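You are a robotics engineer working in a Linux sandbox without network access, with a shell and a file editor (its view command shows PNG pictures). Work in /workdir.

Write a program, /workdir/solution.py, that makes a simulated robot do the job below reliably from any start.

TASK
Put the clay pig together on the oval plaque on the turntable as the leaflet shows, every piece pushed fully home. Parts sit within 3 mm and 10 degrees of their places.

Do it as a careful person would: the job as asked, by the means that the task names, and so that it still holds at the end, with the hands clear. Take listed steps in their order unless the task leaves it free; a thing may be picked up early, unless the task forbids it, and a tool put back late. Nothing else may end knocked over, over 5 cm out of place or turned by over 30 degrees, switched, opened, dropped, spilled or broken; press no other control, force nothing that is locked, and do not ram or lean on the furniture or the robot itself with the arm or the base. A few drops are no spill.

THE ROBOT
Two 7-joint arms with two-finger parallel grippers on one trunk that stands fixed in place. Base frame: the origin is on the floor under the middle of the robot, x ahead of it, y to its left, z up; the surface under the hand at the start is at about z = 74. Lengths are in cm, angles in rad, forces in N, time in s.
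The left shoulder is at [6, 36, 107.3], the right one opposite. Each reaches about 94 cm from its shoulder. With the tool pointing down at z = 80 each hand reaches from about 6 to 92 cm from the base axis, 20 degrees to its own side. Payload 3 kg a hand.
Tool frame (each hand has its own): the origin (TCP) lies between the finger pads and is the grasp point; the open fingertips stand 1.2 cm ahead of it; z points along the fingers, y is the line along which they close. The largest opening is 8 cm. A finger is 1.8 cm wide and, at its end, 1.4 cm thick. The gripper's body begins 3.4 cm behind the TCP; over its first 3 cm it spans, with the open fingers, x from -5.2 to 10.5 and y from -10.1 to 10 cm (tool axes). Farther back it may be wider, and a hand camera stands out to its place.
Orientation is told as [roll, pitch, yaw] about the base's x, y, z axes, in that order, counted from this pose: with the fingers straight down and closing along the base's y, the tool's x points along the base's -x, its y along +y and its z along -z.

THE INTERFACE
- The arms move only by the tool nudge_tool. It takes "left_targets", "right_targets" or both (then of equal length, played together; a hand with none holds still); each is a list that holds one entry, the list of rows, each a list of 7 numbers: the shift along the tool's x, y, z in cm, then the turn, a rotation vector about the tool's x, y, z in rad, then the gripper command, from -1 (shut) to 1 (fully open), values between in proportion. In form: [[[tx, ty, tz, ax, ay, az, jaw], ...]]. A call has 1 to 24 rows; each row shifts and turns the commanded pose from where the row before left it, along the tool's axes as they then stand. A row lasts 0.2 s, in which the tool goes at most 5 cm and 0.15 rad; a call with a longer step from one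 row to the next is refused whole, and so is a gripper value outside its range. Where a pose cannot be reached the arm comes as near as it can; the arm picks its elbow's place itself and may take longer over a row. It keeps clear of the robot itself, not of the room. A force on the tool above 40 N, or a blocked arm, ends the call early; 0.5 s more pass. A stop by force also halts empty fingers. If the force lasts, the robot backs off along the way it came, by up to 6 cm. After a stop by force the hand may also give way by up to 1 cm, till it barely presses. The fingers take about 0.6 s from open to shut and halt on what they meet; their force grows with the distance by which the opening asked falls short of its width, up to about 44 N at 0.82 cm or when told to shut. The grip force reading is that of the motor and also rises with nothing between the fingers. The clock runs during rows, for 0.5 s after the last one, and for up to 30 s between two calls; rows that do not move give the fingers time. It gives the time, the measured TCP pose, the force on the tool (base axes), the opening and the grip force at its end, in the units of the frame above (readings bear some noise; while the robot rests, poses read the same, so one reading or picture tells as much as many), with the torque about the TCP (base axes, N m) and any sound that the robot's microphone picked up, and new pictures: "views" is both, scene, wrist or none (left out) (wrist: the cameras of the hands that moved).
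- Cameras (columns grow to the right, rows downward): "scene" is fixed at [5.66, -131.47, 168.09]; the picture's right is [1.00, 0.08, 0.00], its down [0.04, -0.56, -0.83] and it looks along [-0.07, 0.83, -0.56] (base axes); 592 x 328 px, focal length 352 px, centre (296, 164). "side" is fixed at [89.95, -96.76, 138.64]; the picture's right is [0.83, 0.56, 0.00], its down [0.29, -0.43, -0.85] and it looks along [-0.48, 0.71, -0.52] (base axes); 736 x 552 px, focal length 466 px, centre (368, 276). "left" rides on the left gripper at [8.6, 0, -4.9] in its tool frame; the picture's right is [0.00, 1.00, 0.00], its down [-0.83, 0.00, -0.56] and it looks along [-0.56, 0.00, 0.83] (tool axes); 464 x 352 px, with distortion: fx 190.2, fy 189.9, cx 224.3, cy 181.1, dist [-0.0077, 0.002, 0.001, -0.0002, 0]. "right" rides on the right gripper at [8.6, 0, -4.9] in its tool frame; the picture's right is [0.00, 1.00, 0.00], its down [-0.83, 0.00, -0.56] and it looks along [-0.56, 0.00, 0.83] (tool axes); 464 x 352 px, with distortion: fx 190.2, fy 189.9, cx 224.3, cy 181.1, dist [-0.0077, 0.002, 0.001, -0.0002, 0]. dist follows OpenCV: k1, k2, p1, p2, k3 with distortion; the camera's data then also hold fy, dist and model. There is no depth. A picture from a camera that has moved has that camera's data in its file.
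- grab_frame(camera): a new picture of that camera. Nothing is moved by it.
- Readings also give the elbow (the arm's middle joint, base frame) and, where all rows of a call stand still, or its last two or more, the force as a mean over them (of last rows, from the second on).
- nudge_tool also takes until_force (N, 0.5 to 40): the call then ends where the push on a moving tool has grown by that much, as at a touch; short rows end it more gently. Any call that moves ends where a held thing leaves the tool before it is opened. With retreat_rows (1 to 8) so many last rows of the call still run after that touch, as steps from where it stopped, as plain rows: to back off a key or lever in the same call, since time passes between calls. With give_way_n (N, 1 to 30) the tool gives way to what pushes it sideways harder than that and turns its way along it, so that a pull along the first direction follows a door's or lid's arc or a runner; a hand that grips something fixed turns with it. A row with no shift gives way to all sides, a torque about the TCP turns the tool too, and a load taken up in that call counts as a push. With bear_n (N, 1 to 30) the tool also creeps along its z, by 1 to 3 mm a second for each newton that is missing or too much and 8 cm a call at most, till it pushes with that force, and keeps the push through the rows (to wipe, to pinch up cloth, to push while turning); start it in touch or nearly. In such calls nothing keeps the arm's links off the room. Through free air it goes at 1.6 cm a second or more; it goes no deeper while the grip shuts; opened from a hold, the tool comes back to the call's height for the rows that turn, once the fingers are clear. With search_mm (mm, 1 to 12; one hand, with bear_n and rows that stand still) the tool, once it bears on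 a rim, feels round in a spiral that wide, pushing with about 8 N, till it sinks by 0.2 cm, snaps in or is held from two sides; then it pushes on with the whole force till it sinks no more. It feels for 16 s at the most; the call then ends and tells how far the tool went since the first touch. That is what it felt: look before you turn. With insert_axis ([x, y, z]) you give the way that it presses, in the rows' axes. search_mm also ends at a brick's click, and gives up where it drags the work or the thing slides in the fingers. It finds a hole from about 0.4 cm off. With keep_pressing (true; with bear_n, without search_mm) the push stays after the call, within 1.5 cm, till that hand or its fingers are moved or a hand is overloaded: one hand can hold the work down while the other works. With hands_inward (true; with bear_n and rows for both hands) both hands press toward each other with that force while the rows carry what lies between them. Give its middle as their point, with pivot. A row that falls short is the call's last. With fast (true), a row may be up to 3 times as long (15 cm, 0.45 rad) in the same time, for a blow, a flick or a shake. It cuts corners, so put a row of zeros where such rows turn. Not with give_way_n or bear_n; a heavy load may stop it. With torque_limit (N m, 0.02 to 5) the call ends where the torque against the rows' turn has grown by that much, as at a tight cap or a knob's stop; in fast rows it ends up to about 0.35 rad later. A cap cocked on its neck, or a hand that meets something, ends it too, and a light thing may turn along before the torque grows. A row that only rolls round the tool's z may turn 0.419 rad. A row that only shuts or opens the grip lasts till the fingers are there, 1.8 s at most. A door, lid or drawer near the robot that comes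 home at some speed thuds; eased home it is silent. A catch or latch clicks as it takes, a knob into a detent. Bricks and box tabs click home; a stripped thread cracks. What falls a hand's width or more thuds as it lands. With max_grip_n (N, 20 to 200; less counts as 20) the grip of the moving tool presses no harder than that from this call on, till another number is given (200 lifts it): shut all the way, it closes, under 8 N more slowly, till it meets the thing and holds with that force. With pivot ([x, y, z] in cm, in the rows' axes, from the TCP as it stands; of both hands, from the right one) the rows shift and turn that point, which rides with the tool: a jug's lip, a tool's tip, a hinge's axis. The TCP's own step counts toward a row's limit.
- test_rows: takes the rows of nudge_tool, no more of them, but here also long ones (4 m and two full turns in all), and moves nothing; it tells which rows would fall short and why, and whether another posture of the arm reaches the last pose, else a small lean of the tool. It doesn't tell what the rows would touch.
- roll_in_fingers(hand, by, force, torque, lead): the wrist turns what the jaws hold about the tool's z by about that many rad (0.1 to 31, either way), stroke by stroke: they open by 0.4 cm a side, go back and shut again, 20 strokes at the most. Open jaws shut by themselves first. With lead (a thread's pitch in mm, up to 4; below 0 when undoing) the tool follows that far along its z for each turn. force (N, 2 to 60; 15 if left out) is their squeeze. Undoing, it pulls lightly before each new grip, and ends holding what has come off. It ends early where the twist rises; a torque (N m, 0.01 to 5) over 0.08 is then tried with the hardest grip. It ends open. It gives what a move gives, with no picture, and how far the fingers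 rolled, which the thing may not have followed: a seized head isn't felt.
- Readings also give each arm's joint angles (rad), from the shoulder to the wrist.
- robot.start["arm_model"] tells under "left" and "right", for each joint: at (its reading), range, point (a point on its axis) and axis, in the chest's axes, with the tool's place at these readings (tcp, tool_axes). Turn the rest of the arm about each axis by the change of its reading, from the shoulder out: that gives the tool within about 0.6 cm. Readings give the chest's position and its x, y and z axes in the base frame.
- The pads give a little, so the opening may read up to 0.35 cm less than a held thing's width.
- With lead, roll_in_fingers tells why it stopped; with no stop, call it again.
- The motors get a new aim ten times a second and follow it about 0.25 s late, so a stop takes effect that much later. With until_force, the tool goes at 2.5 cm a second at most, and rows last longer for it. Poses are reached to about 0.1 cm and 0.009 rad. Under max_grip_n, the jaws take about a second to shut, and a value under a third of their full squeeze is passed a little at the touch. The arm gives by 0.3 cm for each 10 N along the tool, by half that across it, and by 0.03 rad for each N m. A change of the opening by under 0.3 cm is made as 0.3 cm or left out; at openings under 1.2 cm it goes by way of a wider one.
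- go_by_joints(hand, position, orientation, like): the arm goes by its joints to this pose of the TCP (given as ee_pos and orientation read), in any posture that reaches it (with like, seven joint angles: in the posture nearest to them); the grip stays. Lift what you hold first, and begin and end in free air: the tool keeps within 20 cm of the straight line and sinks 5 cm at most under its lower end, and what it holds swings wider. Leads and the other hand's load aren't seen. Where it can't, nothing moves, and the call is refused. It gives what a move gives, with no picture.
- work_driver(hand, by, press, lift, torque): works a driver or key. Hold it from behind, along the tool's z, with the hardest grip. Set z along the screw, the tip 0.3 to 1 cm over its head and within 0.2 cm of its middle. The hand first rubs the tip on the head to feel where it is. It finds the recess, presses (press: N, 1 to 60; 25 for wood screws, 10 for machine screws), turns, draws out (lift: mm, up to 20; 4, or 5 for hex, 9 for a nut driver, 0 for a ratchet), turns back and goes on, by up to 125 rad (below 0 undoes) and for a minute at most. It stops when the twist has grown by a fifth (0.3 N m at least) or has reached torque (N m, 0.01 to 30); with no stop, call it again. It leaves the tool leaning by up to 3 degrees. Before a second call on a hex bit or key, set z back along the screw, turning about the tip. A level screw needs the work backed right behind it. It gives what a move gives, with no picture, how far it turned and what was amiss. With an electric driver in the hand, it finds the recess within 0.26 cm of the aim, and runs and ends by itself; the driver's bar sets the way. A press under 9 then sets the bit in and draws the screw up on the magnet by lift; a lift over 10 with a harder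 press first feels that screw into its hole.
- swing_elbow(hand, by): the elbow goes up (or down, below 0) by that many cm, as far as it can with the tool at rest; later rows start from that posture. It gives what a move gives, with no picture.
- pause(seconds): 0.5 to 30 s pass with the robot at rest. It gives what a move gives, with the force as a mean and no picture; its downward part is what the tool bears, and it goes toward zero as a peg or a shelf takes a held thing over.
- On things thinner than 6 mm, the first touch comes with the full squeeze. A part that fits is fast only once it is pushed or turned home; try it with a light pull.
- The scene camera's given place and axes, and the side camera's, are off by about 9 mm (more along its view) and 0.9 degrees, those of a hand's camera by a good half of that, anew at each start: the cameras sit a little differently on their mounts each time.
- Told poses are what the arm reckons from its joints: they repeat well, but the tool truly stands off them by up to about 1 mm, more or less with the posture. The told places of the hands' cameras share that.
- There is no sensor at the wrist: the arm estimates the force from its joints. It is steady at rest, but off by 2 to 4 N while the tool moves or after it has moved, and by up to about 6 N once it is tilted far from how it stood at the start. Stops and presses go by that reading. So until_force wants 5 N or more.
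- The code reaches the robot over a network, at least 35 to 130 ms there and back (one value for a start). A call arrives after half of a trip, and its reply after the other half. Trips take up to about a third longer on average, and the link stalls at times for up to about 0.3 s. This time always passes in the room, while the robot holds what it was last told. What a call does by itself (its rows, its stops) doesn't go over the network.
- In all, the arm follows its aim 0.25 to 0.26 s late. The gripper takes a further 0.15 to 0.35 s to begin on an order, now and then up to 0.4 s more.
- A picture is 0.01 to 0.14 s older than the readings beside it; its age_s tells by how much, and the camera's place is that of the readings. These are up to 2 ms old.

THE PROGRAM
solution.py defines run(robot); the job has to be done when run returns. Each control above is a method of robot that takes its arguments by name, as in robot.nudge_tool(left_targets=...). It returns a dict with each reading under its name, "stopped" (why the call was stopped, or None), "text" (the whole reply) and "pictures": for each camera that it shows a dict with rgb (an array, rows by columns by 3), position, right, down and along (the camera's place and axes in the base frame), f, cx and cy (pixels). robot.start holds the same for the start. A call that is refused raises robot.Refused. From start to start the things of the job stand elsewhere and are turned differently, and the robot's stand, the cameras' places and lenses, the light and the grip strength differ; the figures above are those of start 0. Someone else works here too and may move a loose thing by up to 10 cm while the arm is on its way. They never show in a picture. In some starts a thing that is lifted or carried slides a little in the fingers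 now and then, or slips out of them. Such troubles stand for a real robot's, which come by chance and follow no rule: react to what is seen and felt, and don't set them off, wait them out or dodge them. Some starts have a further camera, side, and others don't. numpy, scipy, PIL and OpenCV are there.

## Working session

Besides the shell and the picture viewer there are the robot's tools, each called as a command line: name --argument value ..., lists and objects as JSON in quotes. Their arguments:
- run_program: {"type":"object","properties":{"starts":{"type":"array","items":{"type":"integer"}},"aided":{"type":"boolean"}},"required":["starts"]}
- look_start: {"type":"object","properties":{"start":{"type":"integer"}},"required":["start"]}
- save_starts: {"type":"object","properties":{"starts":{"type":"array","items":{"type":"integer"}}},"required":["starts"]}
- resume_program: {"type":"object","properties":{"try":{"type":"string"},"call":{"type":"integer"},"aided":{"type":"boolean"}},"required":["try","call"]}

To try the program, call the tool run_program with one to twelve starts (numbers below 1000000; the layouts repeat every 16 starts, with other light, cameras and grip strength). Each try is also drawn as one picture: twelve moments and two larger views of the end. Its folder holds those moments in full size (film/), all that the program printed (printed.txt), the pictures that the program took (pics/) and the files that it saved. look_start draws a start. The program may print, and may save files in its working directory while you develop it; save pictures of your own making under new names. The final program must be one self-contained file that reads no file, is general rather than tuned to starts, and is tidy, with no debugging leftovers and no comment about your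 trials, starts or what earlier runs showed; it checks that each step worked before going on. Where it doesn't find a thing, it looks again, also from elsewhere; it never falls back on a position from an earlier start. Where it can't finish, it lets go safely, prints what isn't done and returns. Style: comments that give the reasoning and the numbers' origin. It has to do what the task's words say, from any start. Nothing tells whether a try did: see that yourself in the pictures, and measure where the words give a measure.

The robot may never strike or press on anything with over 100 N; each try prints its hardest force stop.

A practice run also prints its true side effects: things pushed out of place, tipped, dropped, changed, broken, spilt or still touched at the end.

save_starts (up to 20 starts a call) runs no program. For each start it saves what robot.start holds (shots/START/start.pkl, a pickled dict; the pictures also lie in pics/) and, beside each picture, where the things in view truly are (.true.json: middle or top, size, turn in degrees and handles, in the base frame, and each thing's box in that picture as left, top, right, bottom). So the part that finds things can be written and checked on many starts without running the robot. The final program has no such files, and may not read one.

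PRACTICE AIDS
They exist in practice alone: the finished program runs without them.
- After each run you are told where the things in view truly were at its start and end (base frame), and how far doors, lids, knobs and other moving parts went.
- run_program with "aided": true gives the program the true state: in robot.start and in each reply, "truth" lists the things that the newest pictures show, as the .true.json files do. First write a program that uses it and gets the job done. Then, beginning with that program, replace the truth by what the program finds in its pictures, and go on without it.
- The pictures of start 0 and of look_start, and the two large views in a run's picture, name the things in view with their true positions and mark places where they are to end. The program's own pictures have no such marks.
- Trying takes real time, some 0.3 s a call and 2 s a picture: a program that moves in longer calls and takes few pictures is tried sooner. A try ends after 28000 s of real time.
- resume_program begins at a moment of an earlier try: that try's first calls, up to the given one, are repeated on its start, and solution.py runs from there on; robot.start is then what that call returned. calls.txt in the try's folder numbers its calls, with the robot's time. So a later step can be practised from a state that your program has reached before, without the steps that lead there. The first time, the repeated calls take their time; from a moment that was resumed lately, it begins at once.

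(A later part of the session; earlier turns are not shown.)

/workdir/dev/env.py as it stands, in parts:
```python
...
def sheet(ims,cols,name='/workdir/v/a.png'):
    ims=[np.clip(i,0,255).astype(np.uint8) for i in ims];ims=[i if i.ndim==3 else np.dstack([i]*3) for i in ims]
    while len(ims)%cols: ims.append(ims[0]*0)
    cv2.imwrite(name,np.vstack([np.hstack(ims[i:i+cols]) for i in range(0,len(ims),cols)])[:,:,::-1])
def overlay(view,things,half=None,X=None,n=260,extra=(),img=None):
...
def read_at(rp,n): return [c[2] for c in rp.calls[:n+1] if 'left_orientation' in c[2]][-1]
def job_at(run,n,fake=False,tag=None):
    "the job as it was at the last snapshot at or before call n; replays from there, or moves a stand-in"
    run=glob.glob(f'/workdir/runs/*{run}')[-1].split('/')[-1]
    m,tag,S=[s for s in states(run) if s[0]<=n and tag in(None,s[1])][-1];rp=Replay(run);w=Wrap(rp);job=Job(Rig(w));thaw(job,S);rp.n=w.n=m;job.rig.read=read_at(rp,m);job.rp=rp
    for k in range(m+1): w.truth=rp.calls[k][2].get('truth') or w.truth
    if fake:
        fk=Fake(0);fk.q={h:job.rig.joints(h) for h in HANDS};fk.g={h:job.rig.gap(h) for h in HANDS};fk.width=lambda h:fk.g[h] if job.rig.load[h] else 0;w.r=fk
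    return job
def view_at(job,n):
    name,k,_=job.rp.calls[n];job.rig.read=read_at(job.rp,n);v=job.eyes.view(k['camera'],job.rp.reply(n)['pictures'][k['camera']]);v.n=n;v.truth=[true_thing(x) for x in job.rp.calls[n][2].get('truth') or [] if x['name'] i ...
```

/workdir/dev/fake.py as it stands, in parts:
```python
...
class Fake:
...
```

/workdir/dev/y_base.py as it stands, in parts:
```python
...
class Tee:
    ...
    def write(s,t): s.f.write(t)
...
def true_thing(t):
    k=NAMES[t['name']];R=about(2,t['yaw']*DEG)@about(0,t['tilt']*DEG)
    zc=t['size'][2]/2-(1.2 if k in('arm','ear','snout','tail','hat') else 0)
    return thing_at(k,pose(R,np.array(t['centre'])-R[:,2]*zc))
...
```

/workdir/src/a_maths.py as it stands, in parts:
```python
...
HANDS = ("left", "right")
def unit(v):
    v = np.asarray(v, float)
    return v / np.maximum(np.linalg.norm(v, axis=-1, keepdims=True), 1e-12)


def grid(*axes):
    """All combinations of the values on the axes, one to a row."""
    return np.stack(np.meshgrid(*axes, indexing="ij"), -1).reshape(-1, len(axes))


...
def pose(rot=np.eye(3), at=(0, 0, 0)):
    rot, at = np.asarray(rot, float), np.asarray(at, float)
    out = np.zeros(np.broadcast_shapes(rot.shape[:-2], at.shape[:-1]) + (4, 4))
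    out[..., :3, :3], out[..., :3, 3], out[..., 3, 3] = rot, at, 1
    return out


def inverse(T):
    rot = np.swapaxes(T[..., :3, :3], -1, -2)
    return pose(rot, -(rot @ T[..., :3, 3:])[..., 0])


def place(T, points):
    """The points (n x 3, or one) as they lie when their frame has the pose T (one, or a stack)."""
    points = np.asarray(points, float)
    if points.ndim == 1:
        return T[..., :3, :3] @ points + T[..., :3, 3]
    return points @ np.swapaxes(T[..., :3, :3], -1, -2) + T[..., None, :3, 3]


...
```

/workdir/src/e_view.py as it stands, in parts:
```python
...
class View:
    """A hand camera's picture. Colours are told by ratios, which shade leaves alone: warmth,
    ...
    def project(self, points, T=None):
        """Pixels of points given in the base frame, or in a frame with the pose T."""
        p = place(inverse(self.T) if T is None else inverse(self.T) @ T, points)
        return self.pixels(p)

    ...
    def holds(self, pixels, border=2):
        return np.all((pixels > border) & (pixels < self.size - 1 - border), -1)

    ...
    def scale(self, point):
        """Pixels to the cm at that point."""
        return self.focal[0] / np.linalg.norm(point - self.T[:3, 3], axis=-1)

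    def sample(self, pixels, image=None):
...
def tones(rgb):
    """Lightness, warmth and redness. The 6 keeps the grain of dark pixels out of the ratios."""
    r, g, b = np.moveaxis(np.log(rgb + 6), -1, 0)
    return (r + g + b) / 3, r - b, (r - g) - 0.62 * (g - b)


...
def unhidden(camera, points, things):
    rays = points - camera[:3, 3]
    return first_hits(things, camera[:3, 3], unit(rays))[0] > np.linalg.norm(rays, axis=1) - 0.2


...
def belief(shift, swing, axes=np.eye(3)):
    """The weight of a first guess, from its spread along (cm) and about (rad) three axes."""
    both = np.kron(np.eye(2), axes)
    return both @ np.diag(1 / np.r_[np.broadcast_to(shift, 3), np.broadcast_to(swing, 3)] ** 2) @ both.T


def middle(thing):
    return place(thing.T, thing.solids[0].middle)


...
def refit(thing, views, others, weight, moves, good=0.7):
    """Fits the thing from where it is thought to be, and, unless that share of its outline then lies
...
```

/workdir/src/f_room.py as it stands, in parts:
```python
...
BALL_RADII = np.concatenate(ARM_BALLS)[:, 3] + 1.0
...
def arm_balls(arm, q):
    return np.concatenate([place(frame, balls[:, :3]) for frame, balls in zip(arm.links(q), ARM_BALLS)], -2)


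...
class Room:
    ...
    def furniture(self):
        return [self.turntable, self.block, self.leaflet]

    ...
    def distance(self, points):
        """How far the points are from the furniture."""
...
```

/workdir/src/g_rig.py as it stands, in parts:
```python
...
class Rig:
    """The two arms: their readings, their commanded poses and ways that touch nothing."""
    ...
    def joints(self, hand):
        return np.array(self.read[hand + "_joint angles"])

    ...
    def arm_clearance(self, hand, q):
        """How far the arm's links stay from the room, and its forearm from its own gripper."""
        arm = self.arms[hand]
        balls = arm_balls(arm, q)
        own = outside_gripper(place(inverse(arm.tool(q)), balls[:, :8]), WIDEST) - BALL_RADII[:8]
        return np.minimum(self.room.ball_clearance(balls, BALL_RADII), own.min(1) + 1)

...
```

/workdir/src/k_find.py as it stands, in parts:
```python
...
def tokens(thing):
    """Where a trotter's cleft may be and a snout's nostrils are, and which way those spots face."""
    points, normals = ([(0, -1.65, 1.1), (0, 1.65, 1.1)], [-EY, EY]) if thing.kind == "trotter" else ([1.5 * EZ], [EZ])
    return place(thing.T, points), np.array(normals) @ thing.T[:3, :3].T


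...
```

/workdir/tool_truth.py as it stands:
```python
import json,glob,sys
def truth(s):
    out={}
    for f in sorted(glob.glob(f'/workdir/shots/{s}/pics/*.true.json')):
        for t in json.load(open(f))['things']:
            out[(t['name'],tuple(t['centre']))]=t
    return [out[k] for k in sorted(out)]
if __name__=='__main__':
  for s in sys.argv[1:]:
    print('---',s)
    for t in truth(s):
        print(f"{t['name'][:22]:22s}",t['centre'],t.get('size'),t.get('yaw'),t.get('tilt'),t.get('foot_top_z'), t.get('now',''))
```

```bash
cd /workdir; python3 - <<'E'
s=open('/workdir/lg').read()
s=s.replace("    s=sq(l)\n","    s=sq(re.sub(r'\\|? ?hardest press of base.*','',l))\n");open('/workdir/lg','w').write(s)
E
./lg 016_start6 72 82 -v | cut -c1-130 | grep -v go_by;  ./lg 016_start3 145 161 -v | cut -c1-200 | grep -v "refit\|load\|tokens"
```

```text
refit apple 0.55 v2 0.1s
confirm apple [49.53 32.3 76.07] [0.61 -0.78 -0.1] [err apple [-1.7 1 -0.8] 96d]
plan_move 1.2s right apple c9.2 w2.6 op4.2 pick el47/az125/cam130 c1.5 seat el37/az90/cam-90 c1.2
#78 129.4 r nudge 1r [0 0 0] j4.2 -> [38.0, -33.0, 108.0] F[-1.3, -0.18, -0.6] M[0.07, -0.1, -0.09] g4.19/0.2
refit apple 0.58 v1 0.1s
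confirm apple [49.79 32.12 76.05] [0.73 -0.68 0.02] [err apple [0.9 -0.8 -1] 89d]
#82 136.2 r nudge 8r [-3.44 0.54 4.22] j4.2 {'until_force': 8} -> [50.03, 31.61, 80.19] F[-2.5, -0.6, 0.0] M[0.17, -0.06, 0.04] g4

#145 199.8 l nudge 3r [0.27 0.23 -3.25] j3.0 -> [55.44, -12.41, 87.13] F[-2.1, -0.6, -1.6] M[0.15, -0.17, 0.0] g3.06/0.1
== step 3 trotter call 145 t 200
plan_move 0.1s None
-- make_room [array([[-0.06, 1 , 0 , 56.53],
[-1 , -0.06, 0 , -7.3],
[0 , -0 , 1 , 82.35],
[0 , 0 , 0 , 1]])]
plan_shift 0.3s left trotter c28.6 w3.3 op4.9 pick el72/az-10/cam170 c0.4 seat el36/az-10/cam-10 c3.9
#146 201.4 l nudge 1r [0 0 0] j4.9 -> [55.47, -12.42, 87.17] F[-2.14, -0.43, -1.57] M[0.14, -0.1, 0.04] g4.85/0.0
#147 202.7 l go_by -> [55.19, -12.14, 99.14] F[-1.1, -1.4, -0.4] M[0.26, -0.14, -0.03] g4.85/0.2
#148 205.2 l go_by -> [69.87, -5.19, 90.7] F[-4.0, 0.1, 1.1] M[0.03, -0.35, 0.07] g4.85/0.1
#149 207.7 l go_by -> [80.56, 5.34, 81.26] F[-3.0, -1.8, 0.0] M[0.16, -0.39, 0.18] g4.85/0.0
confirm trotter [82.21 5.02 75.1] [-0 -0 -1] [err trotter [0.6 0 -1] 90d x69]
#151 210.8 l nudge 7r [0.82 -0.12 5.45] j4.9 {'until_force': 8} -> [81.48, 5.13, 75.85] F[-2.6, -1.0, 0.0] M[0.14, -0.21, 0.12] g4.85/0.0
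#152 212.5 l nudge 1r [0 0 0] j0.0 -> [81.48, 5.14, 75.83] F[-2.59, -0.99, -0.15] M[0.12, -0.22, 0.12] g3.13/31.3
#153 213.8 l nudge 4r [-0.82 0.11 -5.45] j0.0 -> [80.63, 5.33, 81.28] F[-1.6, -1.4, -1.3] M[0.13, -0.18, 0.05] g3.13/31.5
-- lay_down ['left']
#155 215.2 l go_by -> [79.52, 5.67, 93.13] F[-2.6, -1.0, -0.7] M[0.24, -0.14, -0.03] g3.08/30.2
#156 217.7 l go_by -> [86.38, 10.82, 86.14] F[-1.9, -1.6, 0.4] M[0.11, -0.03, 0.32] g3.08/29.6
#157 220.3 l go_by -> [86.17, 10.18, 81.14] F[-3.2, -2.1, -0.8] M[0.33, -0.08, 0.31] g3.08/29.7
#159 222.8 l nudge 5r [-3.75 0 2.72] j0.0 {'until_force': 8} -> [86.24, 10.04, 77.01] F[-4.2, -2.6, -0.4] M[0.34, -0.16, 0.35] g3.08/30.1 the left forearm leant on something, up to 31 N
#160 224.2 l nudge 1r [0 0 0] j3.9 -> [86.26, 10.07, 76.86] F[-4.42, -2.76, 0.4] M[0.43, -0.19, 0.33] g3.89/0.0 the left forearm leant on something, up to 31 N
#161 225.2 l nudge 2r [3.75 0 -2.72] j3.9 -> [86.16, 10.15, 81.13] F[-4.3, -2.8, -1.1] M[0.28, -0.28, 0.25] g3.89/0.0 the left forearm leant on something, up to 11 N
-- search [array([86.67, 10.13, 79.92]), 4]
== step 3 trotter call 161 t 225
```

```bash
cd /workdir; export OPENBLAS_NUM_THREADS=1; cat > /tmp/t1.py <<'E'
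exec(open('/workdir/dev/env.py').read())
job=job_at('016_start3',158);rig=job.rig;room=job.room
for n in(157,159,160,161):
    r=read_at(job.rp,n);q=np.array(r['left_joint angles']);B=arm_balls(rig.arms['left'],q);print(n,q,r['left_elbow'],rig.arm_clearance('left',q[None]))
print(np.c_[B,BALL_RADII,room.distance(B)-BALL_RADII]);print([(t.kind,middle(t)) for t in room.loose if t.kind=='head'])
print(job.rp.calls[159][2]['text'][-400:])
for n,c in enumerate(job.rp.calls):
    for t in c[2].get('truth') or []:
        if 'head' in t['name'] and n in list(range(140,200))+list(range(380,404)): print(n,t['centre'],end=' ')
E
python3 /tmp/t1.py
```

```text
157 [ 0.58  1.25 -0.56  1.23 -0.61 -0.26 -2.  ] [35.3, 22.0, 110.61] [4.95]
159 [ 0.58  1.38 -0.6   1.12 -0.55 -0.27 -1.98] [35.61, 22.31, 106.59] [1.49]
160 [ 0.57  1.38 -0.59  1.12 -0.56 -0.26 -1.98] [35.58, 22.29, 106.71] [1.42]
161 [ 0.58  1.25 -0.56  1.23 -0.63 -0.25 -1.99] [35.41, 22.1, 110.69] [5.02]
[[ 37.14  26.53 113.49   7.3   17.22]
 [ 33.6   17.68 107.99   7.3   19.79]
 [ 42.58  19.11 110.92   7.5   22.52]
 [ 48.39  18.41 108.3    7.2   20.2 ]
 [ 52.9   19.03 104.39   7.    16.49]
 [ 59.21  20.99 105.24   6.    18.34]
 [ 65.52  22.51 103.56   5.    17.66]
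 [ 69.88  23.33 101.04   5.    15.49]
 [ 73.92  23.7   96.55   6.5   12.85]
 [ 70.2   21.84  91.95   6.6   10.45]
 [ 66.89  13.4   95.36   6.2    8.26]
 [ 71.27  12.66  92.12   6.2    5.02]
 [ 69.31  17.46  91.75   6.8    7.92]
 [ 75.01  12.02  89.35   5.6    6.76]
 [ 76.84  17.79  88.79   4.     8.79]]
[('head', array([67.14, 24.07, 77.24]))]
force: 0.0
right_joint angles: [-0.009, -0.74, 0.093, 2.712, 0.066, 1.173, 0.037]
right_elbow: [-9.29, -35.1, 136.18]
left joints allow a turn about the tool's z of: [2.443, -6.283]
the left forearm leant on something, up to 31 N
chest position: [-0.1, 0.01, 107.31]
chest axes: [[1.0, 0.0001, 0.0011], [-0.0001, 1.0, 0.0001], [-0.0011, -0.0001, 1.0]]
hardest press of base, trunk or arm so far: 31 N
140 [67.1, 24.0, 77.2] 141 [67.1, 24.0, 77.2] 142 [67.1, 24.0, 77.2] 143 [67.1, 24.0, 77.2] 144 [67.1, 24.0, 77.2] 145 [67.1, 24.0, 77.2] 146 [67.1, 24.0, 77.2] 147 [67.1, 24.0, 77.2] 148 [67.1, 24.0, 77.2] 149 [67.1, 24.0, 77.2] 150 [67.1, 24.0, 77.2] 151 [67.1, 24.0, 77.2] 152 [67.1, 24.0, 77.2] 153 [67.1, 24.0, 77.2] 154 [67.1, 24.0, 77.2] 155 [67.1, 24.0, 77.2] 156 [67.1, 24.0, 77.2] 157 [67.1, 24.0, 77.2] 158 [67.1, 24.0, 77.2] 159 [67.9, 25.1, 77.2] 160 [67.9, 25.1, 77.2] 161 [67.9, 25.1, 77.2] 162 [67.9, 25.1, 77.2] 163 [67.9, 25.1, 77.2] 164 [67.9, 25.1, 77.2] 165 [67.9, 25.1, 77.2] 166 [67.9, 25.1, 77.2] 167 [67.9, 25.1, 77.2] 168 [67.9, 25.1, 77.2] 169 [67.9, 25.1, 77.2] 170 [67.9, 25.1, 77.2] 171 [67.9, 25.1, 77.2] 172 [67.9, 25.1, 77.2] 173 [67.9, 25.1, 77.2] 174 [67.9, 25.1, 77.2] 175 [67.9, 25.1, 77.2] 176 [67.9, 25.1, 77.2] 177 [67.9, 25.1, 77.2] 178 [67.9, 25.1, 77.2] 179 [67.9, 25.1, 77.2] 180 [67.9, 25.1, 77.2] 181 [67.9, 25.1, 77.2] 182 [67.9, 25.1, 77.2] 183 [67.9, 25.1, 77.2] 184 [67.9, 25.1, 77.2] 185 [67.9, 25.1, 77.2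] 186 [67.9, 25.1, 77.2] 187 [67.9, 25.1, 77.2] 188 [67.9, 25.1, 77.2] 189 [67.9, 25.1, 77.2] 190 [67.9, 25.1, 77.2] 191 [67.9, 25.1, 77.2] 192 [67.9, 25.1, 77.2] 193 [67.9, 25.1, 77.2] 194 [67.9, 25.1, 77.2] 195 [67.9, 25.1, 77.2] 196 [67.9, 25.1, 77.2] 197 [67.9, 25.1, 77.2] 198 [67.9, 25.1, 77.2] 199 [67.9, 25.1, 77.2] 380 [67.9, 25.1, 77.2] 381 [67.9, 25.1, 77.2] 382 [67.9, 25.1, 77.2] 383 [67.9, 25.1, 77.2] 384 [67.9, 25.1, 77.2] 385 [67.9, 25.1, 77.2] 386 [67.9, 25.1, 77.2] 387 [67.9, 25.1, 77.2] 388 [67.9, 25.1, 77.2] 389 [67.9, 25.1, 77.2] 390 [67.9, 25.1, 77.2] 391 [67.9, 25.1, 77.2] 392 [67.9, 25.1, 77.2] 393 [67.9, 25.1, 77.2] 394 [67.9, 25.1, 77.2] 395 [67.9, 25.1, 77.2] 396 [67.9, 25.1, 77.2] 397 [67.9, 25.1, 77.2] 398 [67.9, 25.1, 77.2] 399 [67.9, 25.1, 77.2] 400 [67.9, 25.1, 77.2] 401 [67.9, 25.1, 77.2] 402 [67.9, 25.1, 77.2] 403 [67.9, 25.1, 77.2] 
```

```bash
cd /workdir; export OPENBLAS_NUM_THREADS=1; cat > /tmp/t1.py <<'E'
exec(open('/workdir/dev/env.py').read())
ims=[]
for s in(0,5):
    S=pickle.load(open(f'/workdir/shots/{s}/start.pkl','rb'));rig=Rig(Fake(s));print([rig.arms[h].sign for h in HANDS],list(S['pictures']))
    for cam in('side','scene'):
        if cam not in S['pictures']: continue
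        p=S['pictures'][cam];v=View(p,'x',pose(np.array([p['right'],p['down'],p['along']]).T,p['position']));k=2 if cam=='side' else 3
        im=cv2.resize(p['rgb'],None,fx=k,fy=k,interpolation=cv2.INTER_CUBIC);U=[]
        for h,c in zip(HANDS,((255,0,0),(0,0,255))):
            B=arm_balls(rig.arms[h],rig.joints(h))
            for b,r in zip(B,BALL_RADII-1):
                u=v.project(b)*k;U.append(u);cv2.circle(im,tuple(u.astype(int)),int(r*v.focal[0]/place(inverse(v.T),b)[2]*k),c,1)
        c=np.mean(U,0).astype(int);im=cv2.copyMakeBorder(im,400,400,400,400,0);ims.append(im[c[1]+400-200:c[1]+400+300,c[0]+400-300:c[0]+400+300])
sheet(ims[:2],2)
E
python3 /tmp/t1.py
```

```text
[array([-1.,  1., -1.,  1., -1.,  1., -1.]), array([1., 1., 1., 1., 1., 1., 1.])] ['scene', 'right', 'left', 'side']
[array([-1.,  1., -1.,  1., -1.,  1., -1.]), array([1., 1., 1., 1., 1., 1., 1.])] ['scene', 'right', 'left', 'side']
```

View /workdir/v/a.png

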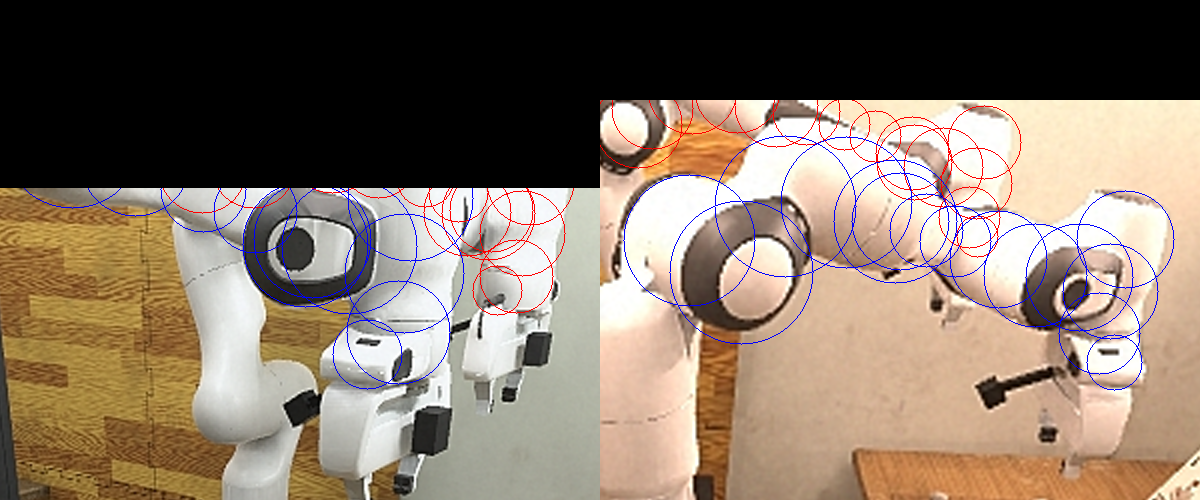

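```bash
cd /workdir; export OPENBLAS_NUM_THREADS=1
cat > /tmp/t1.py <<'E'
exec(open('/workdir/dev/env.py').read())
import shutil
d='/workdir/runs/016_start3/';print(sorted(glob.glob(d+'film/*'))[:14])
E
python3 /tmp/t1.py | cut -c1-600; python3 - <<'E'
import sys;sys.path.insert(0,'/workdir')
from tool_truth import truth
for s in range(16):
    print(s,[(t['name'].split()[-1][:3],t['tilt'],t['centre'][2]) for t in truth(s) if any(k in t['name'] for k in('trotter','apple','collar','snout','hat')) and t['tilt']])
E
```

```text
['/workdir/runs/016_start3/film/00_0s.png', '/workdir/runs/016_start3/film/01_27s.png', '/workdir/runs/016_start3/film/02_79s.png', '/workdir/runs/016_start3/film/03_104s.png', '/workdir/runs/016_start3/film/04_134s.png', '/workdir/runs/016_start3/film/05_189s.png', '/workdir/runs/016_start3/film/06_236s.png', '/workdir/runs/016_start3/film/07_334s.png', '/workdir/runs/016_start3/film/08_412s.png', '/workdir/runs/016_start3/film/09_511s.png', '/workdir/runs/016_start3/film/10_701s.png', '/workdir/runs/016_start3/film/11_774s.png']
0 [('sno', 180, 76.2)]
1 [('tro', 148, 75.1)]
2 [('tro', 180, 75.0)]
3 [('tro', 90, 75.2)]
4 []
5 []
6 []
7 []
8 []
9 [('sno', 180, 76.2), ('tro', 31, 75.6)]
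10 []
11 []
12 []
13 [('sno', 160, 76.5), ('hat', 106, 75.8)]
14 [('hat', 106, 75.8)]
15 [('col', 23, 75.2), ('hat', 106, 75.8)]
```

```bash
cd /workdir; export OPENBLAS_NUM_THREADS=1; cat > dev/t_cleft.py <<'E'
exec(open('/workdir/dev/env.py').read())
D={0:[],1:[]};ims={0:[],1:[]}
for run in sys.argv[1:]:
    job=job_at(run,60);room=job.room;rp=job.rp
    for n,c in enumerate(rp.calls[:330]):
        if c[0]!='grab_frame' or n<45: continue
        L=[x for x in c[2].get('truth') or [] if x['name']=='clay trotter' and x['tilt']<8]
        if not L: continue
        v=view_at(job,n)
        for x in L:
            t=true_thing(x)
            if v.scale(middle(t))<8: continue
            oth=[o for o in v.truth if np.linalg.norm(o.T[:3,3]-t.T[:3,3])>.1]+room.furniture()
            if refit(t,[v],oth,belief(.08,.02),())<.45: continue
            points,normals=tokens(t)
            for end in np.flatnonzero((np.sum(unit(v.T[:3, 3] - points) * normals, 1) > 0.45)& v.holds(v.project(points), 8) & unhidden(v.T, points, v.screens + oth)):
                X, z = grid(np.arange(-10, 11) * 0.05, np.linspace(0.75, 1.45, 8)).T
                y = 1.364 * np.sqrt((1.21 - 0.4 * (z - 0.95) ** 2) ** 2 - X ** 2)
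                A = tones(v.sample(v.project(np.c_[X, (2 * end - 1) * y, z], t.T)))[0].reshape(21, -1);across=A.mean(1)
                dip = np.max(np.minimum(across[:-8], across[8:]) - across[4:-4]);dip2=np.max(np.median(np.minimum(A[:-8],A[8:])-A[4:-4],1))
                D[end].append((dip,dip2,v.scale(middle(t)),unit(v.T[:3,3]-points[end])@normals[end]));ims[end].append(overlay(v,[],2,middle(t),n=130))
for e in(0,1):
    d=np.array(D[e]);o=np.argsort(d[:,0]*(1-2*e));print('cleft' if e==0 else 'plain',len(d),np.percentile(d[:,0],[10,50,90]),np.percentile(d[:,1],[10,50,90]));print(d[o[:8]].T);ims[e]=[ims[e][i] for i in list(o[:8])+[o[len(o)//2]]]
sheet(ims[0]+ims[1],9)
E
python3 dev/t_cleft.py 016_start{1,2,3,5,6,8}
```

```text
cleft 53 [0.37 0.6  0.83] [0.32 0.58 0.85]
[[ 0.07  0.23  0.29  0.31  0.32  0.36  0.4   0.41]
 [ 0.07  0.25  0.31  0.3   0.29  0.29  0.43  0.43]
 [12.33  9.21  8.17  8.04  8.88 12.59 10.64 13.32]
 [ 0.7   0.97  0.86  0.61  0.65  0.68  0.46  0.49]]
plain 89 [-0.03  0.01  0.04] [-0.03  0.01  0.03]
[[ 0.09  0.09  0.08  0.07  0.06  0.06  0.05  0.04]
 [-0.02  0.05  0.04  0.08  0.05  0.01  0.03  0.03]
 [19.6  16.59 18.12 14.42 13.23 22.63 22.57 18.46]
 [ 0.73  0.73  0.83  0.48  0.5   0.73  0.73  0.72]]
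```

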